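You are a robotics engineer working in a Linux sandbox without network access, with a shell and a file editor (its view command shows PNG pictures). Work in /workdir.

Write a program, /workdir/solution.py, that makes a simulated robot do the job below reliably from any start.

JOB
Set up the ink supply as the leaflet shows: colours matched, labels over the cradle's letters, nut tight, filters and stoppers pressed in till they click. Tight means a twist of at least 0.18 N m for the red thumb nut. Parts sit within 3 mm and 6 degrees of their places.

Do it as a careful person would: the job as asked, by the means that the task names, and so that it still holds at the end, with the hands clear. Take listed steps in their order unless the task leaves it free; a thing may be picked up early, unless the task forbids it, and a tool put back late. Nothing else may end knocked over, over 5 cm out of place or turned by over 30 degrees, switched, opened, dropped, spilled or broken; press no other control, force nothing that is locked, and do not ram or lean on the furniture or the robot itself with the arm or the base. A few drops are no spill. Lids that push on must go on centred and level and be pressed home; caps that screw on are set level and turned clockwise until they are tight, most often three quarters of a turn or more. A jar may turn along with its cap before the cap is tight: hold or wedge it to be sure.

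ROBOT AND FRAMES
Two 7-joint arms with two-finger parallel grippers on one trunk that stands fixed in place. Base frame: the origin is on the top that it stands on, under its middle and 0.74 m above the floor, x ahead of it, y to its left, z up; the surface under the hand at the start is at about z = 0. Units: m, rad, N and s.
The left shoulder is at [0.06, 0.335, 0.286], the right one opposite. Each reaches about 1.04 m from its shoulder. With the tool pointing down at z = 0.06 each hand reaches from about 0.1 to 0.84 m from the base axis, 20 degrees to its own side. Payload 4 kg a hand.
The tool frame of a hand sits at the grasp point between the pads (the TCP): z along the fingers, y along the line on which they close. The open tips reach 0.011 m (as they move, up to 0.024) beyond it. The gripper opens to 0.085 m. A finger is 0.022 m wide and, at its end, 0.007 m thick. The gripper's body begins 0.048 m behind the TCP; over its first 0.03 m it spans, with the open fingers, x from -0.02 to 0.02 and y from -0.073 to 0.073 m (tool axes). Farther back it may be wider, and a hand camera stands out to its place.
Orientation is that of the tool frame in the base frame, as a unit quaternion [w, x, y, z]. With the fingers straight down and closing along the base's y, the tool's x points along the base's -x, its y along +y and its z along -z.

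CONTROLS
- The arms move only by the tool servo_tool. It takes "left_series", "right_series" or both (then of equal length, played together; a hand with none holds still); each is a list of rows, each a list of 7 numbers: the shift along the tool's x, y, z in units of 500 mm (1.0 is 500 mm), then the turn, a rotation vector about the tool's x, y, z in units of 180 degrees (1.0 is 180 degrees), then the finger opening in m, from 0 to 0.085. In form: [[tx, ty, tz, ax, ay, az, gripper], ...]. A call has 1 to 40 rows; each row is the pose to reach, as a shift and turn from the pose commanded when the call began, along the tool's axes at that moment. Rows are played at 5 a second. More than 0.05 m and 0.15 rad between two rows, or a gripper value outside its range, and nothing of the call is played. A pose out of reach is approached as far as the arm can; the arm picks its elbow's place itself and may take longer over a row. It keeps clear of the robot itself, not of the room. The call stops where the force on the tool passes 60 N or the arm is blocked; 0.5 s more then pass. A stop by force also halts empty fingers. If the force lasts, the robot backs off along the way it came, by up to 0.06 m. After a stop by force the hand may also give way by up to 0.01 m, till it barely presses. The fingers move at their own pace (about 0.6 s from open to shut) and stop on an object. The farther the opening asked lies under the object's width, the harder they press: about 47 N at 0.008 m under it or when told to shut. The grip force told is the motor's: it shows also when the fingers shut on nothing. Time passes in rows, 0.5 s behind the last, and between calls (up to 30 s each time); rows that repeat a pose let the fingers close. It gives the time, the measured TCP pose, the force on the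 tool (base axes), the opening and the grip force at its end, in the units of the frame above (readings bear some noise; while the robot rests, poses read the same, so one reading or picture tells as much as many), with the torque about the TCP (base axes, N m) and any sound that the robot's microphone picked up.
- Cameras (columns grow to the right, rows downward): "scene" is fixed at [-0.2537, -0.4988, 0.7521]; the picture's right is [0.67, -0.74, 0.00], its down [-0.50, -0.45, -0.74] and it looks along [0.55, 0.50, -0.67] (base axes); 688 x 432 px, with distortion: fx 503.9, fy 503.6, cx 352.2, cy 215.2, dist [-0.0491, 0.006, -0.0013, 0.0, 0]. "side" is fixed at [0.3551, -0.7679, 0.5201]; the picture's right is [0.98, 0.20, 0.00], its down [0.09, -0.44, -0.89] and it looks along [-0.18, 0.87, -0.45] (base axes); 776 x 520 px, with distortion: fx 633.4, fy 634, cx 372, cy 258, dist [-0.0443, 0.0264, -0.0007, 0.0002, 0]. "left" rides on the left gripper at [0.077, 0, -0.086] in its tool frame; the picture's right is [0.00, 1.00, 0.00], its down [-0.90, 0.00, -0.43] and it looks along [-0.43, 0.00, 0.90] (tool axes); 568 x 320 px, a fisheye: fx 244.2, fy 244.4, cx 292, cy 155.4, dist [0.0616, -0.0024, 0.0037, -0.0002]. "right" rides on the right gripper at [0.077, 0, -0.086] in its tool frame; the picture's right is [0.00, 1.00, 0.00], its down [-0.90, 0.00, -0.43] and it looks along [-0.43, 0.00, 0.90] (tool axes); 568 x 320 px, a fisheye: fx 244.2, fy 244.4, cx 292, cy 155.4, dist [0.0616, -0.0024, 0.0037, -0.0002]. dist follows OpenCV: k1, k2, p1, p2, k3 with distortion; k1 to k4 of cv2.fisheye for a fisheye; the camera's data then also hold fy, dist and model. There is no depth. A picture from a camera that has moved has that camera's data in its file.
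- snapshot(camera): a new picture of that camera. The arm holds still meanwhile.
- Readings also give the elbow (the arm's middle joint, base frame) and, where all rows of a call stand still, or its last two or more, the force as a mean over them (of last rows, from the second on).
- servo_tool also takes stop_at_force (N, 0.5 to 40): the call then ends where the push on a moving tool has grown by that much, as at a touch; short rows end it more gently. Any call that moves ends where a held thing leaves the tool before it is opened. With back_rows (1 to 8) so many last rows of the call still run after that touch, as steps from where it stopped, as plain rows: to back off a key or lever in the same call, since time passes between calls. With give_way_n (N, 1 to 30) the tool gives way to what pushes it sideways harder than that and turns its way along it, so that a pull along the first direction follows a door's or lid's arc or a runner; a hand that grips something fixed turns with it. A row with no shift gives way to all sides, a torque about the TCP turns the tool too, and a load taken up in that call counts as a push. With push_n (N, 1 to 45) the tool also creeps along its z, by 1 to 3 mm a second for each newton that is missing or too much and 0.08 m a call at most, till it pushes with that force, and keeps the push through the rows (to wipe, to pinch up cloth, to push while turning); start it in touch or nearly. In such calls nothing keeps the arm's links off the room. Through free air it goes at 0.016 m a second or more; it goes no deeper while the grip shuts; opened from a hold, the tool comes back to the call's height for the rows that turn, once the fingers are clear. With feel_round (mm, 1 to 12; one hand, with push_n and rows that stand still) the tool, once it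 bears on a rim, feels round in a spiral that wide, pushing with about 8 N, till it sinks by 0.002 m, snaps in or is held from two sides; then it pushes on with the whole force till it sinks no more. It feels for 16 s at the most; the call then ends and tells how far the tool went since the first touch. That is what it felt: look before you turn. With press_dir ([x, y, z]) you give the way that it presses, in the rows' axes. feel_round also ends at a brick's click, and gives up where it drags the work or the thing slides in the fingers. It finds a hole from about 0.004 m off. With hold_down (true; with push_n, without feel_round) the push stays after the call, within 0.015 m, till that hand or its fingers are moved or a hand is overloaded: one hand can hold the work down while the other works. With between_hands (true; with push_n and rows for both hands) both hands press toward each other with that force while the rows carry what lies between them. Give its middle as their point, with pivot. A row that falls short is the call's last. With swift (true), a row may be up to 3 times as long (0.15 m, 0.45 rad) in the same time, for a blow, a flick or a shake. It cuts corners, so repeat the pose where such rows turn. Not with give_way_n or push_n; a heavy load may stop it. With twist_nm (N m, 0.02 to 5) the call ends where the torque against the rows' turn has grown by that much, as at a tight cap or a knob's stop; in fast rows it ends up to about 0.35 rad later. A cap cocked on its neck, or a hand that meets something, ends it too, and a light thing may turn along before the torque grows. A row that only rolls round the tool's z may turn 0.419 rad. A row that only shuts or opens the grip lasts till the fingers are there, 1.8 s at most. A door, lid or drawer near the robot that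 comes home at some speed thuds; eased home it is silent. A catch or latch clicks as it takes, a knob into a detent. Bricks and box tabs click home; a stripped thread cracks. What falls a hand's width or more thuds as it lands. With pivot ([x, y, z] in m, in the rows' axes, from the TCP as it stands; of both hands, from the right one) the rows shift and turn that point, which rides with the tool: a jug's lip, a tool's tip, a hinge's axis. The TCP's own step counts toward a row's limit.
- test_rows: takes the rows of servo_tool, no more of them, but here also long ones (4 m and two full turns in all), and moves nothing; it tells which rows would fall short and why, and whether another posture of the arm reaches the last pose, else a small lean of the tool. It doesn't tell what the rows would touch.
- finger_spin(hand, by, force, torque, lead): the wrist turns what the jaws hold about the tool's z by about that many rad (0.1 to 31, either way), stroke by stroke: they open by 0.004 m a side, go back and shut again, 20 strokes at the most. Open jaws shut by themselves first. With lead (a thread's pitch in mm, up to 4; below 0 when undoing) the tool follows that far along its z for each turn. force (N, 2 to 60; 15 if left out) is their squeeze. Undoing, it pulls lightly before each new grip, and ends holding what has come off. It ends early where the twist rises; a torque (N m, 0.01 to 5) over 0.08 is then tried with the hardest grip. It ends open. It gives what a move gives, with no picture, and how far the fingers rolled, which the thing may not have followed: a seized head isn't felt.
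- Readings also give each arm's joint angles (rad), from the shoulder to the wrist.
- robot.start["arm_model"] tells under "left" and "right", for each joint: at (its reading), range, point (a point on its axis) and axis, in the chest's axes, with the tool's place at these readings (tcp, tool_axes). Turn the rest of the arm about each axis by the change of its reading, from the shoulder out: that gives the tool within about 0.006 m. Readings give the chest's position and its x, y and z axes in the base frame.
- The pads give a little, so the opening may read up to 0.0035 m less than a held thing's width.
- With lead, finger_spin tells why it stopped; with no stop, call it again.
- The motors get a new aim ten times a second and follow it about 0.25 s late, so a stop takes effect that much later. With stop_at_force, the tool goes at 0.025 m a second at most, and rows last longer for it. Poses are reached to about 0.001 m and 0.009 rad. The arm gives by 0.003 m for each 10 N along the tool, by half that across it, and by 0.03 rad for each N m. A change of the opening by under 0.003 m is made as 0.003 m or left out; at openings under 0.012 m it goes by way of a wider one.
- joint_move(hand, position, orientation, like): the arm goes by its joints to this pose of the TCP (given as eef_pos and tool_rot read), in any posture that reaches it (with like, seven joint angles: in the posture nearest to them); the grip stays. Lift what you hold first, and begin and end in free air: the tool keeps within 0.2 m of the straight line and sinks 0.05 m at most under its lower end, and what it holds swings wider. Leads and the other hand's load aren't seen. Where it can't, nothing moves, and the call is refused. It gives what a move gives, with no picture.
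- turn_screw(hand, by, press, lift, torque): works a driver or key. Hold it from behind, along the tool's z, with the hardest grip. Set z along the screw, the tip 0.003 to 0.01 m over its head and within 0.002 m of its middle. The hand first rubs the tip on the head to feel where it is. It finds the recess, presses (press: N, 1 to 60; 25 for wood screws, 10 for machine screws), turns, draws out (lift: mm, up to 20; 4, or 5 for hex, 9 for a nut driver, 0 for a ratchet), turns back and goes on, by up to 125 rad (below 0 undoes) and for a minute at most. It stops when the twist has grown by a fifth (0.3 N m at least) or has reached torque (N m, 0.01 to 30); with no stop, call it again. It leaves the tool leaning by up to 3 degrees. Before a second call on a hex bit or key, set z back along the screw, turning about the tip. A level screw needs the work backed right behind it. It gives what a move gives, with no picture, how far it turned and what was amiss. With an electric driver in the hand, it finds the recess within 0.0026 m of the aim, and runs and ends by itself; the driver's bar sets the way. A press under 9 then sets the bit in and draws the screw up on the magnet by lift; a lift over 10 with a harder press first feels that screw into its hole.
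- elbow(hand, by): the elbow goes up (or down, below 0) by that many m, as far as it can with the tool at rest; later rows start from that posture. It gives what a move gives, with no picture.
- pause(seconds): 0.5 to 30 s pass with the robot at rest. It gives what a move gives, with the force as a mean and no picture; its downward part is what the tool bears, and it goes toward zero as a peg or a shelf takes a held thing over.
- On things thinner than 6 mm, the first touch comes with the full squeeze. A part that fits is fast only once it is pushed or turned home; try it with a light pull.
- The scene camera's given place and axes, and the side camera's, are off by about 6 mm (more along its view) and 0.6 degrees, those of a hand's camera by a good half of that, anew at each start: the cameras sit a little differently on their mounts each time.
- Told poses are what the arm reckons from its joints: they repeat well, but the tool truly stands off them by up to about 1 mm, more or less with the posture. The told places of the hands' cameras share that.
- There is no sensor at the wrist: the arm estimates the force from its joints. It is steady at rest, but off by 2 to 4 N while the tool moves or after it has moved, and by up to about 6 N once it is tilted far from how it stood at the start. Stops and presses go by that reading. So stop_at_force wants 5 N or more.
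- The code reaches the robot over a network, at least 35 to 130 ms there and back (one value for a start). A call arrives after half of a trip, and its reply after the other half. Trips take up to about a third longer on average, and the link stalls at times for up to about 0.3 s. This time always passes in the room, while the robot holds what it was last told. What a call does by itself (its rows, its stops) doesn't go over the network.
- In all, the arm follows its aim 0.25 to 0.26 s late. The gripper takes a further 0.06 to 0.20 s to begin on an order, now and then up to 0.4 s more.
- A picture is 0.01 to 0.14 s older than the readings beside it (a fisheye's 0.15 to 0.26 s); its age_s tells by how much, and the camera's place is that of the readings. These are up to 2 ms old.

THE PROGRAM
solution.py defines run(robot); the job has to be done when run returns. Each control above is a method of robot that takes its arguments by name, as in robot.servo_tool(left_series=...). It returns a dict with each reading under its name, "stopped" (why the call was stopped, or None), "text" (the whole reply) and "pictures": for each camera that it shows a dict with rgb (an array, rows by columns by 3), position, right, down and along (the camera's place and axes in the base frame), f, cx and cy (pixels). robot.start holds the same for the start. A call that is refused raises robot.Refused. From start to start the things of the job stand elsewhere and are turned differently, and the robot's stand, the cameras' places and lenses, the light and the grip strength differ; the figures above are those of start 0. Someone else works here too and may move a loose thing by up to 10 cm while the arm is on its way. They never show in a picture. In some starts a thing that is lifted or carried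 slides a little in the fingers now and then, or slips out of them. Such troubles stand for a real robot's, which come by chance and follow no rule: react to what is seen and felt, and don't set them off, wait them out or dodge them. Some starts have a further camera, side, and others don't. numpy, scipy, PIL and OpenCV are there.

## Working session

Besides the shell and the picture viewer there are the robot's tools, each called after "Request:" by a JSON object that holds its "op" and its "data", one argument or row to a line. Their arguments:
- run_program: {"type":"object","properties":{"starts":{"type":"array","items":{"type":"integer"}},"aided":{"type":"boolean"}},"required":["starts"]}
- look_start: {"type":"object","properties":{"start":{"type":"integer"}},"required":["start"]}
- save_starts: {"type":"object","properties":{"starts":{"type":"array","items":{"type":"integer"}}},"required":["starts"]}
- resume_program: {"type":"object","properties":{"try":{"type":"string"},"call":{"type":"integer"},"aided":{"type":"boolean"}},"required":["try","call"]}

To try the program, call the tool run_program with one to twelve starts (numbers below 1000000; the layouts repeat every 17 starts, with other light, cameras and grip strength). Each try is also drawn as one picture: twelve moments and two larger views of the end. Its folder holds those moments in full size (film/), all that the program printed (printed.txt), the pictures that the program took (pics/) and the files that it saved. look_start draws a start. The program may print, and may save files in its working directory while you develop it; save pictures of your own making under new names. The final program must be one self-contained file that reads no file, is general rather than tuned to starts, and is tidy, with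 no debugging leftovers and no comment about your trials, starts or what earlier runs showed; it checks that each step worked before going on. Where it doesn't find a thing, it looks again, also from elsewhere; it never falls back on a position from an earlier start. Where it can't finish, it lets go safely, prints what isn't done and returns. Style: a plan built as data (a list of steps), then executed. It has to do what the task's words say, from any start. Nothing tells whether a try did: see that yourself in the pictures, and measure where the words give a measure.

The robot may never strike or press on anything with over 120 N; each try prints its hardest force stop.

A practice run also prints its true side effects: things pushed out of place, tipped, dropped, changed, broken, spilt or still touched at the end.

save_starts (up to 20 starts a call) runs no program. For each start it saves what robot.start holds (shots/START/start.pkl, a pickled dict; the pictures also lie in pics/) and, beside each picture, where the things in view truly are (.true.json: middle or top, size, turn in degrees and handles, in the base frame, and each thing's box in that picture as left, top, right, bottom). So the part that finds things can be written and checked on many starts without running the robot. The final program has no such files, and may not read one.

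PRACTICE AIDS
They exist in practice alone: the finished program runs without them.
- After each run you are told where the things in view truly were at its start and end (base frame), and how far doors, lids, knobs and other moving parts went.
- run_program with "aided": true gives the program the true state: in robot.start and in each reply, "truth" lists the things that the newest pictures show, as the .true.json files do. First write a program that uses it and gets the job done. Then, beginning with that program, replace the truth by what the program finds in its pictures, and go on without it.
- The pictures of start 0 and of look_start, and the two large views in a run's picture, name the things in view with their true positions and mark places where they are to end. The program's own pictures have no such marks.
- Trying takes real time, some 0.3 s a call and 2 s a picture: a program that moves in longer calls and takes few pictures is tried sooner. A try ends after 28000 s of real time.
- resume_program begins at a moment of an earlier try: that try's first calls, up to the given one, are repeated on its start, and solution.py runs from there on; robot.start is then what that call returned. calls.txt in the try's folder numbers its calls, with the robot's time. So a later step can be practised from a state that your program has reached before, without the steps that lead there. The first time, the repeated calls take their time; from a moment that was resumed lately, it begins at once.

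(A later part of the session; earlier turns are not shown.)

Request:
{"op": "run_program", "data": {
  "starts": [34,35,36,38,39,40,41,42,43,44],
  "aided": true
}}

```text
start 34: the program ran to its end; ended at 1585 s after 588 calls; force stops 0; side effects: none; picture: runs/027_start34/film.png
truly, at the start (base frame, m): ink tank cradle middle [0.235, 0.091, 0.068], turned -18.0 degrees; cyan ink tank middle [0.282, 0.317, 0.057], turned -172.0 degrees; magenta ink tank middle [0.205, 0.31, 0.057], turned -90.0 degrees; yellow ink tank middle [0.36, 0.235, 0.057], turned -37.0 degrees; black ink tank middle [0.238, 0.254, 0.057], turned -91.0 degrees; clamp bar middle [0.375, -0.16, 0.023], turned -90.0 degrees; cyan stopper middle [0.1, -0.165, 0.007], turned 130.0 degrees; air filter middle [0.317, -0.031, 0.017], turned -98.0 degrees; magenta stopper middle [0.095, -0.232, 0.007], turned -116.0 degrees; air filter middle [0.217, -0.069, 0.018], turned 98.0 degrees; yellow stopper middle [0.175, -0.1, 0.022], turned 90.0 degrees; air filter middle [0.331, -0.195, 0.017], turned 97.0 degrees; black stopper middle [0.104, -0.198, 0.007], turned -28.0 degrees; air filter middle [0.251, -0.019, 0.017], turned 84.0 degrees; red thumb nut middle [0.398, -0.012, 0.017], turned -30.0 degrees; ink supply leaflet middle [0.534, 0.079, 0.133], turned -90.0 degrees
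truly, at the end (base frame, m): ink tank cradle middle [0.235, 0.091, 0.068], turned -18.0 degrees; cyan ink tank middle [0.166, 0.113, 0.069], turned -18.0 degrees; magenta ink tank middle [0.202, 0.102, 0.069], turned -18.0 degrees; yellow ink tank middle [0.266, 0.08, 0.069], turned -18.0 degrees; black ink tank middle [0.303, 0.068, 0.069], turned -18.0 degrees; clamp bar middle [0.235, 0.091, 0.111], turned -18.0 degrees; cyan stopper middle [0.1, -0.165, 0.007], turned 130.0 degrees; air filter middle [0.316, -0.031, 0.017], turned 179.0 degrees; magenta stopper middle [0.095, -0.232, 0.007], turned -116.0 degrees; air filter middle [0.218, -0.069, 0.018], turned 80.0 degrees; yellow stopper middle [0.175, -0.1, 0.022], turned 90.0 degrees; air filter middle [0.33, -0.195, 0.017], turned -180.0 degrees; black stopper middle [0.104, -0.198, 0.007], turned -28.0 degrees; air filter middle [0.25, -0.019, 0.017], turned 167.0 degrees; red thumb nut middle [0.398, -0.012, 0.017], turned -30.0 degrees; dishtowel middle [0.262, 0.577, 0.025], its own corners [[0.265, 0.706, 0.005], [0.193, 0.568, 0.007], [0.322, 0.462, 0.005], [0.325, 0.59, 0.021]], 22% lying open
lay the clamp bar over the post: the clamp bar is not to be found
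lay the clamp bar over the post: the clamp bar is not to be found

start 35: the program ran to its end; ended at 1251 s after 488 calls; force stops 0; side effects: none; picture: runs/027_start35/film.png
truly, at the start (base frame, m): ink tank cradle middle [0.313, -0.326, 0.068], turned 77.0 degrees; cyan ink tank middle [0.476, -0.006, 0.046], turned -170.0 degrees; magenta ink tank middle [0.324, -0.097, 0.057], turned -54.0 degrees; yellow ink tank middle [0.448, -0.138, 0.057], turned 5.0 degrees; black ink tank middle [0.305, -0.175, 0.057], turned -90.0 degrees; clamp bar middle [0.475, -0.56, 0.023], turned -90.0 degrees; cyan stopper middle [0.174, -0.628, 0.007], turned 160.0 degrees; air filter middle [0.493, -0.44, 0.017], turned 152.0 degrees; magenta stopper middle [0.239, -0.559, 0.016], turned 111.0 degrees; air filter middle [0.489, -0.249, 0.017], turned 122.0 degrees; yellow stopper middle [0.212, -0.679, 0.007], turned -77.0 degrees; air filter middle [0.394, -0.618, 0.017], turned -127.0 degrees; black stopper middle [0.229, -0.602, 0.016], turned -129.0 degrees; air filter middle [0.4, -0.51, 0.017], turned 68.0 degrees; red thumb nut middle [0.425, -0.567, 0.017], turned -108.0 degrees; ink supply leaflet middle [0.631, -0.356, 0.133], turned -89.0 degrees
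truly, at the end (base frame, m): ink tank cradle middle [0.313, -0.326, 0.068], turned 77.0 degrees; cyan ink tank middle [0.296, -0.397, 0.069], turned 77.0 degrees; magenta ink tank middle [0.305, -0.359, 0.069], turned 76.0 degrees; yellow ink tank middle [0.321, -0.293, 0.069], turned 77.0 degrees; black ink tank middle [0.33, -0.256, 0.069], turned 77.0 degrees; clamp bar middle [0.312, -0.327, 0.111], turned -103.0 degrees; cyan stopper middle [0.174, -0.628, 0.007], turned 160.0 degrees; air filter middle [0.493, -0.44, 0.017], turned 152.0 degrees; magenta stopper middle [0.239, -0.559, 0.016], turned 111.0 degrees; air filter middle [0.489, -0.249, 0.017], turned 122.0 degrees; yellow stopper middle [0.212, -0.679, 0.007], turned -77.0 degrees; air filter middle [0.394, -0.618, 0.017], turned -127.0 degrees; black stopper middle [0.229, -0.602, 0.016], turned -129.0 degrees; air filter middle [0.399, -0.51, 0.017], turned 68.0 degrees; red thumb nut middle [0.425, -0.567, 0.017], turned -108.0 degrees; dishtowel middle [0.362, 0.178, 0.025], its own corners [[0.365, 0.307, 0.005], [0.293, 0.169, 0.007], [0.423, 0.062, 0.005], [0.425, 0.191, 0.021]], 22% lying open
lay the clamp bar over the post: the clamp bar is not to be found
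lay the clamp bar over the post: the clamp bar is not to be found

start 36: the program ran to its end; ended at 166 s after 60 calls; force stops 0; side effects: none; picture: runs/027_start36/film.png
truly, at the start (base frame, m): ink tank cradle middle [0.365, -0.25, 0.068], turned -90.0 degrees; cyan ink tank middle [0.396, 0.095, 0.042], turned 89.0 degrees; magenta ink tank middle [0.303, 0.027, 0.057], turned 11.0 degrees; yellow ink tank middle [0.473, -0.071, 0.057], turned -113.0 degrees; black ink tank middle [0.341, -0.049, 0.057], turned 40.0 degrees; clamp bar middle [0.475, -0.46, 0.023], turned -90.0 degrees; cyan stopper middle [0.275, -0.601, 0.007], turned 140.0 degrees; air filter middle [0.372, -0.462, 0.017], turned 0.0 degrees; magenta stopper middle [0.211, -0.495, 0.007], turned 80.0 degrees; air filter middle [0.294, -0.302, 0.017], turned 84.0 degrees; yellow stopper middle [0.238, -0.581, 0.007], turned -134.0 degrees; air filter middle [0.398, -0.525, 0.017], turned 48.0 degrees; black stopper middle [0.234, -0.425, 0.016], turned 98.0 degrees; air filter middle [0.459, -0.273, 0.017], turned -13.0 degrees; red thumb nut middle [0.448, -0.189, 0.017], turned 164.0 degrees; brown kit board middle [0.365, -0.25, 0.01], turned -90.0 degrees
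truly, at the end (base frame, m): ink tank cradle middle [0.365, -0.25, 0.068], turned -90.0 degrees; cyan ink tank middle [0.396, 0.095, 0.042], turned 89.0 degrees; magenta ink tank middle [0.303, 0.027, 0.057], turned 11.0 degrees; yellow ink tank middle [0.473, -0.071, 0.057], turned -113.0 degrees; black ink tank middle [0.341, -0.049, 0.057], turned 40.0 degrees; clamp bar middle [0.475, -0.46, 0.023], turned -90.0 degrees; cyan stopper middle [0.275, -0.601, 0.007], turned 140.0 degrees; air filter middle [0.372, -0.462, 0.017], turned 0.0 degrees; magenta stopper middle [0.211, -0.495, 0.007], turned 80.0 degrees; air filter middle [0.294, -0.302, 0.017], turned 84.0 degrees; yellow stopper middle [0.238, -0.581, 0.007], turned -134.0 degrees; air filter middle [0.398, -0.525, 0.017], turned 48.0 degrees; black stopper middle [0.234, -0.425, 0.016], turned 98.0 degrees; air filter middle [0.459, -0.273, 0.017], turned -13.0 degrees; red thumb nut middle [0.448, -0.189, 0.017], turned 164.0 degrees; brown kit board middle [0.365, -0.25, 0.01], turned -90.0 degrees

start 38: the program ran to its end; ended at 2972 s after 1056 calls; force stops 0; side effects: none; picture: runs/027_start38/film.png
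truly, at the start (base frame, m): ink tank cradle middle [0.216, 0.063, 0.068], turned 141.0 degrees; cyan ink tank middle [0.346, 0.343, 0.057], turned -104.0 degrees; magenta ink tank middle [0.255, 0.289, 0.057], turned 168.0 degrees; yellow ink tank middle [0.331, 0.252, 0.057], turned 40.0 degrees; black ink tank middle [0.205, 0.225, 0.057], turned -90.0 degrees; clamp bar middle [0.375, -0.16, 0.023], turned -90.0 degrees; cyan stopper middle [0.076, -0.14, 0.007], turned 147.0 degrees; air filter middle [0.235, -0.1, 0.024], turned 90.0 degrees; magenta stopper middle [0.085, -0.184, 0.007], turned 64.0 degrees; air filter middle [0.323, -0.183, 0.017], turned -73.0 degrees; yellow stopper middle [0.101, -0.237, 0.007], turned -5.0 degrees; air filter middle [0.235, -0.184, 0.024], turned 90.0 degrees; black stopper middle [0.14, -0.152, 0.016], turned 31.0 degrees; air filter middle [0.342, -0.118, 0.017], turned -31.0 degrees; red thumb nut middle [0.378, -0.023, 0.017], turned 95.0 degrees; ink supply leaflet middle [0.539, 0.067, 0.133], turned -90.0 degrees
truly, at the end (base frame, m): ink tank cradle middle [0.216, 0.063, 0.068], turned 141.0 degrees; cyan ink tank middle [0.272, 0.018, 0.069], turned 141.0 degrees; magenta ink tank middle [0.243, 0.042, 0.069], turned 141.0 degrees; yellow ink tank middle [0.19, 0.085, 0.069], turned 141.0 degrees; black ink tank middle [0.16, 0.108, 0.069], turned 141.0 degrees; clamp bar middle [0.217, 0.063, 0.111], turned -39.0 degrees; cyan stopper middle [0.076, -0.14, 0.007], turned 147.0 degrees; air filter middle [0.235, -0.1, 0.024], turned 90.0 degrees; magenta stopper middle [0.085, -0.184, 0.007], turned 64.0 degrees; air filter middle [0.322, -0.183, 0.017], turned -156.0 degrees; yellow stopper middle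 [0.101, -0.237, 0.007], turned -5.0 degrees; air filter middle [0.235, -0.184, 0.024], turned 90.0 degrees; black stopper middle [0.14, -0.151, 0.016], turned 112.0 degrees; air filter middle [0.341, -0.119, 0.017], turned -113.0 degrees; red thumb nut middle [0.378, -0.023, 0.017], turned 95.0 degrees; dishtowel middle [0.262, 0.577, 0.025], its own corners [[0.265, 0.706, 0.005], [0.193, 0.568, 0.007], [0.322, 0.462, 0.005], [0.325, 0.59, 0.021]], 22% lying open
stand the tanks in their slots, labels over the letters: the magenta tank is no longer where it was
lay the clamp bar over the post: the clamp bar is not to be found
lay the clamp bar over the post: the clamp bar is not to be found
lay the clamp bar over the post: the clamp bar is not to be found

start 39: the program ran to its end; ended at 163 s after 65 calls; force stops 0; side effects: none; picture: runs/027_start39/film.png
truly, at the start (base frame, m): ink tank cradle middle [0.245, 0.099, 0.068], turned -1.0 degrees; cyan ink tank middle [0.323, 0.283, 0.057], turned 85.0 degrees; magenta ink tank middle [0.24, 0.341, 0.057], turned -120.0 degrees; yellow ink tank middle [0.38, 0.219, 0.057], turned -81.0 degrees; black ink tank middle [0.232, 0.273, 0.057], turned -71.0 degrees; clamp bar middle [0.375, -0.16, 0.023], turned -90.0 degrees; cyan stopper middle [0.091, -0.139, 0.007], turned -89.0 degrees; air filter middle [0.39, 0.17, 0.017], turned -42.0 degrees; magenta stopper middle [0.101, -0.183, 0.007], turned 30.0 degrees; air filter middle [0.213, 0.006, 0.017], turned 98.0 degrees; yellow stopper middle [0.175, -0.1, 0.022], turned 90.0 degrees; air filter middle [0.397, -0.006, 0.017], turned -145.0 degrees; black stopper middle [0.139, -0.284, 0.007], turned -164.0 degrees; air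 filter middle [0.287, -0.197, 0.017], turned 167.0 degrees; red thumb nut middle [0.386, 0.056, 0.017], turned 99.0 degrees; ink supply leaflet middle [0.534, 0.114, 0.133], turned -90.0 degrees
truly, at the end (base frame, m): ink tank cradle middle [0.245, 0.099, 0.068], turned -1.0 degrees; cyan ink tank middle [0.323, 0.283, 0.057], turned 85.0 degrees; magenta ink tank middle [0.24, 0.341, 0.057], turned -120.0 degrees; yellow ink tank middle [0.38, 0.219, 0.057], turned -81.0 degrees; black ink tank middle [0.232, 0.273, 0.057], turned -71.0 degrees; clamp bar middle [0.375, -0.16, 0.023], turned -90.0 degrees; cyan stopper middle [0.091, -0.139, 0.007], turned -89.0 degrees; air filter middle [0.39, 0.17, 0.017], turned -42.0 degrees; magenta stopper middle [0.101, -0.183, 0.007], turned 30.0 degrees; air filter middle [0.213, 0.006, 0.017], turned 98.0 degrees; yellow stopper middle [0.175, -0.1, 0.022], turned 90.0 degrees; air filter middle [0.397, -0.006, 0.017], turned -145.0 degrees; black stopper middle [0.139, -0.284, 0.007], turned -164.0 degrees; air filter middle [0.287, -0.197, 0.017], turned 167.0 degrees; red thumb nut middle [0.386, 0.056, 0.017], turned 99.0 degrees; brown kit board middle [0.265, 0.05, 0.01], turned -90.0 degrees

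start 40: the program ran to its end; ended at 169 s after 61 calls; force stops 0; side effects: none; picture: runs/027_start40/film.png
truly, at the start (base frame, m): ink tank cradle middle [0.343, -0.149, 0.068], turned 89.0 degrees; cyan ink tank middle [0.43, 0.11, 0.057], turned -90.0 degrees; magenta ink tank middle [0.338, 0.087, 0.057], turned -73.0 degrees; yellow ink tank middle [0.408, 0.025, 0.057], turned -113.0 degrees; black ink tank middle [0.33, 0.15, 0.057], turned 78.0 degrees; clamp bar middle [0.475, -0.36, 0.023], turned -90.0 degrees; cyan stopper middle [0.229, -0.415, 0.016], turned -126.0 degrees; air filter middle [0.495, -0.172, 0.017], turned 55.0 degrees; magenta stopper middle [0.234, -0.372, 0.016], turned 143.0 degrees; air filter middle [0.396, -0.392, 0.017], turned -162.0 degrees; yellow stopper middle [0.21, -0.487, 0.007], turned 161.0 degrees; air filter middle [0.367, -0.295, 0.017], turned -85.0 degrees; black stopper middle [0.23, -0.458, 0.016], turned 17.0 degrees; air filter middle [0.478, -0.246, 0.017], turned 84.0 degrees; red thumb nut middle [0.456, -0.127, 0.017], turned -100.0 degrees; brown kit board middle [0.365, -0.15, 0.01], turned -90.0 degrees
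truly, at the end (base frame, m): ink tank cradle middle [0.343, -0.149, 0.068], turned 89.0 degrees; cyan ink tank middle [0.43, 0.11, 0.057], turned -90.0 degrees; magenta ink tank middle [0.338, 0.087, 0.057], turned -73.0 degrees; yellow ink tank middle [0.408, 0.025, 0.057], turned -113.0 degrees; black ink tank middle [0.33, 0.15, 0.057], turned 78.0 degrees; clamp bar middle [0.475, -0.36, 0.023], turned -90.0 degrees; cyan stopper middle [0.229, -0.415, 0.016], turned -126.0 degrees; air filter middle [0.495, -0.172, 0.017], turned 55.0 degrees; magenta stopper middle [0.234, -0.372, 0.016], turned 143.0 degrees; air filter middle [0.396, -0.392, 0.017], turned -162.0 degrees; yellow stopper middle [0.21, -0.487, 0.007], turned 161.0 degrees; air filter middle [0.367, -0.295, 0.017], turned -85.0 degrees; black stopper middle [0.23, -0.458, 0.016], turned 17.0 degrees; air filter middle [0.478, -0.246, 0.017], turned 84.0 degrees; red thumb nut middle [0.456, -0.127, 0.017], turned -100.0 degrees; brown kit board middle [0.365, -0.15, 0.01], turned -90.0 degrees

start 41: the program ran to its end; ended at 1577 s after 586 calls; force stops 0; side effects: none; picture: runs/027_start41/film.png
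truly, at the start (base frame, m): ink tank cradle middle [0.308, -0.337, 0.068], turned 43.0 degrees; cyan ink tank middle [0.401, -0.073, 0.057], turned 47.0 degrees; magenta ink tank middle [0.33, -0.099, 0.057], turned 157.0 degrees; yellow ink tank middle [0.496, -0.143, 0.057], turned 178.0 degrees; black ink tank middle [0.339, -0.174, 0.057], turned 156.0 degrees; clamp bar middle [0.475, -0.56, 0.023], turned -90.0 degrees; cyan stopper middle [0.229, -0.677, 0.007], turned -123.0 degrees; air filter middle [0.368, -0.624, 0.017], turned 11.0 degrees; magenta stopper middle [0.196, -0.674, 0.007], turned -83.0 degrees; air filter middle [0.491, -0.344, 0.017], turned 54.0 degrees; yellow stopper middle [0.212, -0.541, 0.007], turned -35.0 degrees; air filter middle [0.439, -0.298, 0.017], turned -63.0 degrees; black stopper middle [0.201, -0.617, 0.007], turned -143.0 degrees; air filter middle [0.406, -0.542, 0.017], turned -28.0 degrees; red thumb nut middle [0.387, -0.496, 0.017], turned 72.0 degrees; yellow t-shirt middle [0.322, -0.981, 0.038], its own corners (two of the hem, then the upper outer ends) [[0.225, -1.013, 0.007], [0.317, -1.016, 0.005], [0.39, -1.053, 0.008], [0.288, -0.885, 0.005]], the middle of its top edge [0.416, -0.941, 0.015], 23% lying open
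truly, at the end (base frame, m): ink tank cradle middle [0.308, -0.337, 0.068], turned 43.0 degrees; cyan ink tank middle [0.256, -0.385, 0.069], turned 43.0 degrees; magenta ink tank middle [0.283, -0.361, 0.069], turned 42.0 degrees; yellow ink tank middle [0.333, -0.315, 0.069], turned 43.0 degrees; black ink tank middle [0.361, -0.287, 0.069], turned 43.0 degrees; clamp bar middle [0.307, -0.337, 0.111], turned -137.0 degrees; cyan stopper middle [0.229, -0.677, 0.007], turned -123.0 degrees; air filter middle [0.368, -0.623, 0.017], turned 94.0 degrees; magenta stopper middle [0.196, -0.674, 0.007], turned -83.0 degrees; air filter middle [0.49, -0.343, 0.017], turned 136.0 degrees; yellow stopper middle [0.212, -0.541, 0.007], turned -35.0 degrees; air filter middle [0.438, -0.298, 0.017], turned -145.0 degrees; black stopper middle [0.201, -0.617, 0.007], turned -143.0 degrees; air filter middle [0.406, -0.543, 0.017], turned -111.0 degrees; red thumb nut middle [0.387, -0.496, 0.017], turned 72.0 degrees; dishtowel middle [0.362, 0.177, 0.025], its own corners [[0.365, 0.306, 0.005], [0.293, 0.168, 0.007], [0.422, 0.062, 0.005], [0.426, 0.19, 0.021]], 22% lying open
lay the clamp bar over the post: the clamp bar is not to be found
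lay the clamp bar over the post: the clamp bar is not to be found

start 42: the program ran to its end; ended at 1153 s after 421 calls; force stops 0; side effects: none; picture: runs/027_start42/film.png
truly, at the start (base frame, m): ink tank cradle middle [0.365, -0.15, 0.068], turned -90.0 degrees; cyan ink tank middle [0.415, 0.195, 0.053], turned 169.0 degrees; magenta ink tank middle [0.337, 0.156, 0.057], turned 108.0 degrees; yellow ink tank middle [0.49, 0.04, 0.057], turned 99.0 degrees; black ink tank middle [0.305, 0.025, 0.057], turned -90.0 degrees; clamp bar middle [0.475, -0.36, 0.023], turned -90.0 degrees; cyan stopper middle [0.259, -0.48, 0.007], turned -139.0 degrees; air filter middle [0.478, -0.026, 0.017], turned 62.0 degrees; magenta stopper middle [0.243, -0.352, 0.016], turned -86.0 degrees; air filter middle [0.448, -0.096, 0.017], turned -87.0 degrees; yellow stopper middle [0.248, -0.571, 0.007], turned -117.0 degrees; air filter middle [0.364, -0.382, 0.018], turned -25.0 degrees; black stopper middle [0.244, -0.52, 0.007], turned -128.0 degrees; air filter middle [0.451, -0.195, 0.017], turned -39.0 degrees; red thumb nut middle [0.499, -0.119, 0.017], turned -19.0 degrees; ink supply leaflet middle [0.639, -0.172, 0.133], turned -91.0 degrees
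truly, at the end (base frame, m): ink tank cradle middle [0.365, -0.15, 0.068], turned -90.0 degrees; cyan ink tank middle [0.415, 0.195, 0.053], turned 169.0 degrees; magenta ink tank middle [0.365, -0.116, 0.069], turned -90.0 degrees; yellow ink tank middle [0.365, -0.184, 0.069], turned -90.0 degrees; black ink tank middle [0.366, -0.221, 0.069], turned -90.0 degrees; clamp bar middle [0.475, -0.36, 0.023], turned -90.0 degrees; cyan stopper middle [0.259, -0.48, 0.007], turned -139.0 degrees; air filter middle [0.477, -0.025, 0.017], turned 145.0 degrees; magenta stopper middle [0.244, -0.352, 0.016], turned -5.0 degrees; air filter middle [0.449, -0.096, 0.017], turned -4.0 degrees; yellow stopper middle [0.248, -0.571, 0.007], turned -117.0 degrees; air filter middle [0.364, -0.382, 0.018], turned -17.0 degrees; black stopper middle [0.244, -0.52, 0.007], turned -128.0 degrees; air filter middle [0.452, -0.194, 0.017], turned 44.0 degrees; red thumb nut middle [0.499, -0.119, 0.017], turned -19.0 degrees; dishtowel middle [0.362, 0.377, 0.025], its own corners [[0.365, 0.506, 0.005], [0.293, 0.368, 0.007], [0.422, 0.262, 0.005], [0.425, 0.39, 0.021]], 22% lying open
stand the tanks in their slots, labels over the letters: the cyan tank is not to be found

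start 43: the program ran to its end; ended at 1400 s after 502 calls; force stops 0; side effects: none; picture: runs/027_start43/film.png
truly, at the start (base frame, m): ink tank cradle middle [0.387, -0.167, 0.068], turned 16.0 degrees; cyan ink tank middle [0.456, 0.127, 0.057], turned -5.0 degrees; magenta ink tank middle [0.34, 0.125, 0.057], turned -115.0 degrees; yellow ink tank middle [0.449, 0.031, 0.057], turned 9.0 degrees; black ink tank middle [0.334, 0.053, 0.057], turned -128.0 degrees; clamp bar middle [0.475, -0.36, 0.023], turned -90.0 degrees; cyan stopper middle [0.241, -0.338, 0.016], turned -177.0 degrees; air filter middle [0.368, -0.404, 0.017], turned -171.0 degrees; magenta stopper middle [0.207, -0.421, 0.007], turned -120.0 degrees; air filter middle [0.335, -0.342, 0.024], turned 90.0 degrees; yellow stopper middle [0.28, -0.485, 0.007], turned 18.0 degrees; air filter middle [0.361, -0.294, 0.018], turned 13.0 degrees; black stopper middle [0.184, -0.399, 0.007], turned -95.0 degrees; air filter middle [0.431, -0.378, 0.017], turned 127.0 degrees; red thumb nut middle [0.426, -0.295, 0.017], turned 24.0 degrees; ink supply leaflet middle [0.625, -0.103, 0.133], turned -89.0 degrees
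truly, at the end (base frame, m): ink tank cradle middle [0.387, -0.167, 0.068], turned 16.0 degrees; cyan ink tank middle [0.318, -0.187, 0.069], turned 16.0 degrees; magenta ink tank middle [0.354, -0.177, 0.069], turned 16.0 degrees; yellow ink tank middle [0.42, -0.158, 0.069], turned 16.0 degrees; black ink tank middle [0.456, -0.147, 0.069], turned 18.0 degrees; clamp bar middle [0.386, -0.167, 0.111], turned -164.0 degrees; cyan stopper middle [0.241, -0.337, 0.016], turned 102.0 degrees; air filter middle [0.368, -0.405, 0.017], turned -88.0 degrees; magenta stopper middle [0.207, -0.421, 0.007], turned -120.0 degrees; air filter middle [0.335, -0.342, 0.024], turned 90.0 degrees; yellow stopper middle [0.28, -0.485, 0.007], turned 18.0 degrees; air filter middle [0.361, -0.294, 0.018], turned 13.0 degrees; black stopper middle [0.184, -0.399, 0.007], turned -95.0 degrees; air filter middle [0.432, -0.377, 0.017], turned 46.0 degrees; red thumb nut middle [0.426, -0.295, 0.017], turned 24.0 degrees; dishtowel middle [0.362, 0.377, 0.025], its own corners [[0.365, 0.506, 0.005], [0.293, 0.368, 0.007], [0.422, 0.262, 0.005], [0.425, 0.39, 0.021]], 22% lying open
lay the clamp bar over the post: the clamp bar is not to be found

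start 44: the program ran to its end; ended at 1485 s after 561 calls; force stops 0; side effects: none; picture: runs/027_start44/film.png
truly, at the start (base frame, m): ink tank cradle middle [0.365, -0.15, 0.068], turned -90.0 degrees; cyan ink tank middle [0.391, 0.142, 0.057], turned 162.0 degrees; magenta ink tank middle [0.305, 0.11, 0.057], turned -90.0 degrees; yellow ink tank middle [0.472, 0.04, 0.057], turned 30.0 degrees; black ink tank middle [0.335, 0.027, 0.057], turned -7.0 degrees; clamp bar middle [0.475, -0.36, 0.023], turned -90.0 degrees; cyan stopper middle [0.237, -0.339, 0.016], turned 27.0 degrees; air filter middle [0.44, -0.29, 0.017], turned -116.0 degrees; magenta stopper middle [0.263, -0.481, 0.007], turned -71.0 degrees; air filter middle [0.436, -0.398, 0.017], turned 103.0 degrees; yellow stopper middle [0.196, -0.435, 0.007], turned -179.0 degrees; air filter middle [0.39, -0.415, 0.017], turned -72.0 degrees; black stopper middle [0.29, -0.495, 0.007], turned -9.0 degrees; air filter middle [0.366, -0.313, 0.017], turned -93.0 degrees; red thumb nut middle [0.472, -0.154, 0.017], turned 90.0 degrees; ink supply leaflet middle [0.632, -0.212, 0.133], turned -92.0 degrees
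truly, at the end (base frame, m): ink tank cradle middle [0.365, -0.15, 0.068], turned -90.0 degrees; cyan ink tank middle [0.365, -0.077, 0.069], turned -90.0 degrees; magenta ink tank middle [0.364, -0.115, 0.069], turned -90.0 degrees; yellow ink tank middle [0.365, -0.184, 0.069], turned -90.0 degrees; black ink tank middle [0.366, -0.222, 0.069], turned -90.0 degrees; clamp bar middle [0.366, -0.149, 0.111], turned -90.0 degrees; cyan stopper middle [0.236, -0.338, 0.016], turned 107.0 degrees; air filter middle [0.441, -0.29, 0.017], turned -33.0 degrees; magenta stopper middle [0.263, -0.481, 0.007], turned -71.0 degrees; air filter middle [0.437, -0.398, 0.017], turned 21.0 degrees; yellow stopper middle [0.196, -0.435, 0.007], turned -179.0 degrees; air filter middle [0.391, -0.414, 0.017], turned 10.0 degrees; black stopper middle [0.29, -0.495, 0.007], turned -9.0 degrees; air filter middle [0.367, -0.313, 0.017], turned -11.0 degrees; red thumb nut middle [0.472, -0.154, 0.017], turned 90.0 degrees; dishtowel middle [0.362, 0.377, 0.025], its own corners [[0.365, 0.506, 0.005], [0.293, 0.368, 0.007], [0.422, 0.262, 0.005], [0.425, 0.39, 0.021]], 22% lying open
stand the tanks in their slots, labels over the letters: the left hand fell short of its aim (stopped in row 3 (left hand): the held thing left the tool; the commanded pose is now the measured one)
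lay the clamp bar over the post: the clamp bar is not to be found
```

```bash
cd /workdir; for s in 36 39 40; do tail -8 runs/027_start$s/log.txt | cut -c1-200; done; for s in 34 35 38 41 42 43 44; do echo == $s; grep -E "TROUBLE|FITTED|inspect|search|Error|Cut|real time" runs/027_start$s/log.txt | cut -c1-110 | tail -9; done
```

```text
    for point in [bench.place_of(part).p + Z * 2 * MM] * part.offered + points:
                  ~~~~~~~~~~~~~~^^^^^^
  File "solution.py", line 1035, in place_of
    return self.base_of(part) @ part.seat
           ~~~~~~~~~~~~~~~~~~~^~~~~~~~~~~
TypeError: unsupported operand type(s) for @: 'NoneType' and 'Pose'

[60 166] real time 309
    for point in [bench.place_of(part).p + Z * 2 * MM] * part.offered + points:
                  ~~~~~~~~~~~~~~^^^^^^
  File "solution.py", line 1035, in place_of
    return self.base_of(part) @ part.seat
           ~~~~~~~~~~~~~~~~~~~^~~~~~~~~~~
TypeError: unsupported operand type(s) for @: 'NoneType' and 'Pose'

[65 162] real time 290
    for point in [bench.place_of(part).p + Z * 2 * MM] * part.offered + points:
                  ~~~~~~~~~~~~~~^^^^^^
  File "solution.py", line 1035, in place_of
    return self.base_of(part) @ part.seat
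           ~~~~~~~~~~~~~~~~~~~^~~~~~~~~~~
TypeError: unsupported operand type(s) for @: 'NoneType' and 'Pose'

[61 169] real time 234
== 34
[345 859] TROUBLE the clamp bar is not to be found
[468 1212] search 403s: [('clamp bar', None), ('thumb nut', [398, -12, 17]), ('filter of', [331, -195, 17]), (
[468 1212] TROUBLE the clamp bar is not to be found
[588 1585] search 370s: [('clamp bar', None), ('thumb nut', [398, -12, 17]), ('filter of', [331, -195, 17]), (
    f(s,part); log('FITTED',part.name); part.pose,part.fitted=s.bench.place_of(part),True; dump(s,'p%d'%s.benc
    self.search([part])
    if _T['lost']>=2 or _T['searches']>9: raise Cut('too many searches')
<run_path>.Cut: too many searches
[588 1585] real time 1875
== 35
[320 745] TROUBLE the clamp bar is not to be found
[403 992] search 314s: [('clamp bar', None), ('thumb nut', [424, -568, 17]), ('filter of', [399, -511, 18]), (
[403 992] TROUBLE the clamp bar is not to be found
[487 1251] search 277s: [('clamp bar', None), ('thumb nut', [424, -568, 17]), ('filter of', [399, -511, 18]), 
    f(s,part); log('FITTED',part.name); part.pose,part.fitted=s.bench.place_of(part),True; dump(s,'p%d'%s.benc
    self.search([part])
    if _T['lost']>=2 or _T['searches']>9: raise Cut('too many searches')
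<run_path>.Cut: too many searches
[487 1251] real time 1585
== 38
[804 2213] search 362s: [('clamp bar', [220, 78, 121]), ('thumb nut', [378, -22, 18]), ('filter of', [342, -11
[929 2593] search 361s: [('clamp bar', [219, 78, 121]), ('thumb nut', [378, -22, 18]), ('filter of', [342, -11
[938 2636] TROUBLE the clamp bar is not to be found
[1056 2971] search 364s: [('clamp bar', None), ('thumb nut', [378, -22, 18]), ('filter of', [342, -117, 17]), 
    f(s,part); log('FITTED',part.name); part.pose,part.fitted=s.bench.place_of(part),True; dump(s,'p%d'%s.benc
    self.search([part])
    if _T['lost']>=2 or _T['searches']>9: raise Cut('too many searches')
<run_path>.Cut: too many searches
[1056 2971] real time 3419
== 41
[405 1014] TROUBLE the clamp bar is not to be found
[497 1282] search 337s: [('clamp bar', None), ('thumb nut', [388, -497, 17]), ('filter of', [407, -543, 18]), 
[497 1282] TROUBLE the clamp bar is not to be found
[586 1577] search 296s: [('clamp bar', None), ('thumb nut', [388, -497, 17]), ('filter of', [407, -543, 18]), 
    f(s,part); log('FITTED',part.name); part.pose,part.fitted=s.bench.place_of(part),True; dump(s,'p%d'%s.benc
    self.search([part])
    if _T['lost']>=2 or _T['searches']>9: raise Cut('too many searches')
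<run_path>.Cut: too many searches
[586 1577] real time 1982
== 42
[247 660] FITTED magenta tank
[276 728] search 76s: [('cyan tank', [415, 200, 41]), ('clamp bar', [478, -353, 22]), ('thumb nut', [500, -118
[308 826] search 98s: [('cyan tank', [413, 188, 53]), ('clamp bar', [478, -353, 22]), ('thumb nut', [500, -118
[421 1153] search 369s: [('cyan tank', None), ('clamp bar', [478, -353, 22]), ('thumb nut', [500, -118, 17]), 
    f(s,part); log('FITTED',part.name); part.pose,part.fitted=s.bench.place_of(part),True; dump(s,'p%d'%s.benc
    self.search([part])
    if _T['lost']>=2 or _T['searches']>9: raise Cut('too many searches')
<run_path>.Cut: too many searches
[421 1153] real time 1364
== 43
[287 720] search 87s: [('clamp bar', [385, -167, 112]), ('thumb nut', [424, -297, 17]), ('filter of', [360, -2
[394 1056] search 407s: [('clamp bar', None), ('thumb nut', [424, -297, 17]), ('filter of', [360, -294, 19]), 
[394 1056] TROUBLE the clamp bar is not to be found
[502 1400] search 350s: [('clamp bar', None), ('thumb nut', [424, -297, 17]), ('filter of', [360, -294, 19]), 
    f(s,part); log('FITTED',part.name); part.pose,part.fitted=s.bench.place_of(part),True; dump(s,'p%d'%s.benc
    self.search([part])
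    if _T['lost']>=2 or _T['searches']>9: raise Cut('too many searches')
<run_path>.Cut: too many searches
[502 1400] real time 1858
== 44
[338 807] search 85s: [('clamp bar', [369, -147, 111]), ('thumb nut', [474, -153, 17]), ('filter of', [365, -3
[452 1150] search 397s: [('clamp bar', None), ('thumb nut', [474, -153, 17]), ('filter of', [365, -314, 17]), 
[452 1150] TROUBLE the clamp bar is not to be found
[560 1485] search 346s: [('clamp bar', None), ('thumb nut', [474, -153, 17]), ('filter of', [365, -314, 17]), 
    f(s,part); log('FITTED',part.name); part.pose,part.fitted=s.bench.place_of(part),True; dump(s,'p%d'%s.benc
    self.search([part])
    if _T['lost']>=2 or _T['searches']>9: raise Cut('too many searches')
<run_path>.Cut: too many searches
[560 1485] real time 1862
```

```bash
cd /workdir && for s in 34 35 38 41 43 44; do echo == $s; grep -E "fit_cradle|confirm.*(tank|bar) .* n [0-9]+|label|inspect" runs/027_start$s/log.txt | awk '/fit_cradle/{p=1} p' | grep -E "fit_cradle|label|inspect|n [0-9]+" | cut -c1-125 | head -14 | tail -13 | awk '{printf "%s | ", substr($0,1,48)} END {print ""}'; grep -E "confirm clamp" runs/027_start$s/log.txt | head -2 | cut -c1-150; done
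```

```text
== 34
[190 434] label 0.0 | [190 434] confirm black tank 0.51 n 579 moved [- | [190 434] label 0.0 | [190 434] confirm cyan tank 0.63 n 589 moved [-0 | [190 434] label 0.0 | [190 434] confirm yellow tank 0.66 n 615 moved [ | [190 434] label 0.0 | [190 434] confirm magenta tank 0.61 n 615 moved  | [190 434] inspect: missed [] | [198 448] confirm clamp bar 0.84 n 102 moved [0. | [224 502] fit_cradle 0.61 [0.12 0.16 0.42] | [224 502] confirm clamp bar 0.00 n 0 moved [0. 0 | [228 507] fit_cradle 0.59 [-0.43  0.05  0.26] | 
[198 448] confirm clamp bar 0.84 n 102 moved [0.59 0.42 0.03] [-0.22  0.02 -0.08] ERR [ 0.1  0.3 -0. ] tilt 0/5
[224 502] confirm clamp bar 0.00 n 0 moved [0. 0. 0.] [0. 0. 0.] ERR [-0.6  0.2  0. ] tilt 0/0
== 35
[195 434] label 0.0 | [195 434] confirm black tank 0.53 n 581 moved [  | [195 434] label 0.0 | [195 434] confirm cyan tank 0.69 n 583 moved [-0 | [195 434] label 0.0 | [195 434] confirm yellow tank 0.61 n 614 moved [ | [195 434] label 0.0 | [195 434] confirm magenta tank 0.67 n 615 moved  | [195 434] inspect: missed [] | [202 448] confirm clamp bar 0.80 n 102 moved [ 0 | [229 499] fit_cradle 0.71 [-0.5  -0.31  0.09] | [229 499] confirm clamp bar 0.00 n 0 moved [0. 0 | [233 504] fit_cradle 0.59 [0.12 0.7  0.13] | 
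[202 448] confirm clamp bar 0.80 n 102 moved [ 0.17  0.55 -0.15] [-0.21  0.   -0.06] ERR [-0.5 -0.1  0.2] tilt 0/0
[229 499] confirm clamp bar 0.00 n 0 moved [0. 0. 0.] [0. 0. 0.] ERR [-0.2 -0.4  0. ] tilt 0/0
== 38
[202 464] label 0.0 | [202 464] confirm black tank 0.42 n 578 moved [- | [202 464] label 0.0 | [202 464] confirm cyan tank 0.59 n 578 moved [-0 | [202 464] label 0.0 | [202 464] confirm yellow tank 0.58 n 614 moved [ | [202 464] label 0.0 | [202 464] confirm magenta tank 0.61 n 614 moved  | [202 464] inspect: missed [] | [210 479] confirm clamp bar 0.80 n 102 moved [0. | [234 523] fit_cradle 0.66 [ 0.3  -0.43  0.04] | [234 523] confirm clamp bar 0.00 n 0 moved [0. 0 | [238 527] fit_cradle 0.57 [-0.17 -0.06  0.01] | 
[210 479] confirm clamp bar 0.80 n 102 moved [0.56 0.1  0.1 ] [-0.22  0.01 -0.03] ERR [1.1 0.4 0.2] tilt 0/0
[234 523] confirm clamp bar 0.00 n 0 moved [0. 0. 0.] [0. 0. 0.] ERR [-0.3 -0.1  0. ] tilt 0/0
== 41
[195 432] label 0.0 | [195 432] confirm black tank 0.53 n 581 moved [  | [195 432] label 0.0 | [195 432] confirm cyan tank 0.62 n 577 moved [-0 | [195 432] label 0.0 | [195 432] confirm yellow tank 0.59 n 610 moved [ | [195 432] label 0.0 | [195 432] confirm magenta tank 0.58 n 608 moved  | [195 432] inspect: missed [] | [202 446] confirm clamp bar 0.79 n 102 moved [-0 | [238 517] fit_cradle 0.53 [-1.08  0.62 -1.48] | [238 517] confirm clamp bar 0.00 n 0 moved [0. 0 | [242 522] fit_cradle 0.46 [ 0.34 -0.84  0.02] | 
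[202 446] confirm clamp bar 0.79 n 102 moved [-0.46  0.47  0.22] [-0.12  0.02 -0.05] ERR [ 1.3  0.5 -0.1] tilt 0/0
[238 517] confirm clamp bar 0.00 n 0 moved [0. 0. 0.] [0. 0. 0.] ERR [1.2 0.8 0. ] tilt 0/0
== 43
[191 483] label 0.0 | [191 483] confirm black tank 0.39 n 581 moved [- | [191 483] label 0.0 | [191 483] confirm cyan tank 0.52 n 566 moved [0. | [191 483] label 0.0 | [191 483] confirm yellow tank 0.55 n 614 moved [ | [191 483] label 0.0 | [191 483] confirm magenta tank 0.50 n 614 moved  | [191 483] inspect: missed [] | [197 492] confirm clamp bar 0.73 n 102 moved [ 0 | [225 546] fit_cradle 0.55 [ 0.25 -0.3   1.13] | [225 546] confirm clamp bar 0.00 n 0 moved [0. 0 | [229 551] fit_cradle 0.46 [-0.66  0.75  0.15] | 
[197 492] confirm clamp bar 0.73 n 102 moved [ 0.47  1.92 -0.15] [ 0.02 -0.02 -0.13] ERR [-1.5  2.7  3.3] tilt 0/6
[225 546] confirm clamp bar 0.00 n 0 moved [0. 0. 0.] [0. 0. 0.] ERR [ 0.  -0.1  0. ] tilt 0/0
== 44
[234 560] label 0.0 | [234 560] confirm black tank 0.30 n 588 moved [  | [234 560] label 0.0 | [234 560] confirm cyan tank 0.40 n 587 moved [0. | [234 560] label 0.0 | [234 560] confirm yellow tank 0.48 n 613 moved [ | [234 560] label 0.0 | [234 560] confirm magenta tank 0.38 n 615 moved  | [234 560] inspect: missed [] | [244 574] confirm clamp bar 0.82 n 102 moved [-2 | [272 630] fit_cradle 0.50 [ 2.    2.41 -0.69] | [272 630] confirm clamp bar 0.00 n 0 moved [0. 0 | [276 634] fit_cradle 0.47 [-0.24 -0.71  0.46] | 
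[244 574] confirm clamp bar 0.82 n 102 moved [-2.27 -1.87  0.21] [-0.17 -0.01 -0.01] ERR [ 0.9 -0.5  0.4] tilt 0/0
[272 630] confirm clamp bar 0.00 n 0 moved [0. 0. 0.] [0. 0. 0.] ERR [1.8 0.6 0. ] tilt 0/0
```

```bash
cd /workdir && cat dev/rv.py; cat dev/load.py | head -60; cat dev/t9.py
```

```text
exec(open('/workdir/dev/load.py').read())
def state(path):
    s=pickle.load(open(path,'rb')); u=lambda x:None if x is None else Pose(*x)
    b=Bench(); b.board,b.cradle=u(s['board']),u(s['cradle'])
    for p,(P,f) in zip(b.parts,s['parts']): p.pose,p.fitted=u(P),f
    lens={}
    for h,a in zip(HANDS,s['arms']): lens[h]=Lens(); lens[h].error,lens[h].gains=a[0],a[1]
    return b,lens,s
def views(run,lens):
    V={}
    for p in pickle.load(open(f'/workdir/runs/{run}/log.pkl','rb')):
        v=View(p,lens[p['cam']],min(p['opening'],OPEN)); v.hand=p['cam']; v.n=p['n']; T=p['truth']; v.truth=T if isinstance(T,list) or T is None else T['things']; V[p['n']]=v
    return V
def true(v,name): return [t for t in v.truth if name in t['name']]
def save(im,name): cv2.imwrite('/workdir/tmp/'+name+'.png',im[...,::-1])
import sys,pickle,glob,time; sys.path.insert(0,'/workdir')
for _f in sorted(glob.glob('/workdir/src/*.py')): exec(compile(open(_f).read(),_f,'exec'))
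from dev.mont import mont
np.set_printoptions(precision=3,suppress=True,linewidth=170)
def draw(view,items,scale=2,r=None,screens=None,at=None):
    im=cv2.resize(view.rgb,None,fx=scale,fy=scale,interpolation=cv2.INTER_CUBIC)
    for shape,pose in items:
        pts,n,o,s=find_edges(view,shape,pose,screens,2)
        for q,oo,ss in zip(view.project(pts),o,s):
            cv2.circle(im,tuple(np.round((q+.5)*scale-.5).astype(int)),1 if scale>2 else 0,(0,255,0) if ss>0.1 and abs(oo)<0.8 else (255,0,0),-1)
    if r:
        c=(view.project(items[0][1].p if at is None else at)+.5)*scale
        im=cv2.getRectSubPix(im,(int(2*r*scale),int(2*r*scale)),(float(np.clip(c[0],0,im.shape[1]-1)),float(np.clip(c[1],0,im.shape[0]-1))))
    return im[::-1,::-1].copy()
exec(open('/workdir/dev/load.py').read())
L=pickle.load(open(sys.argv[1]+'/log.pkl','rb')); ns=list(map(int,sys.argv[3:]))
mont([p['rgb'][::-1,::-1].copy() for n in ns for p in L if p['n']==n],sys.argv[2],2,1.25)
```

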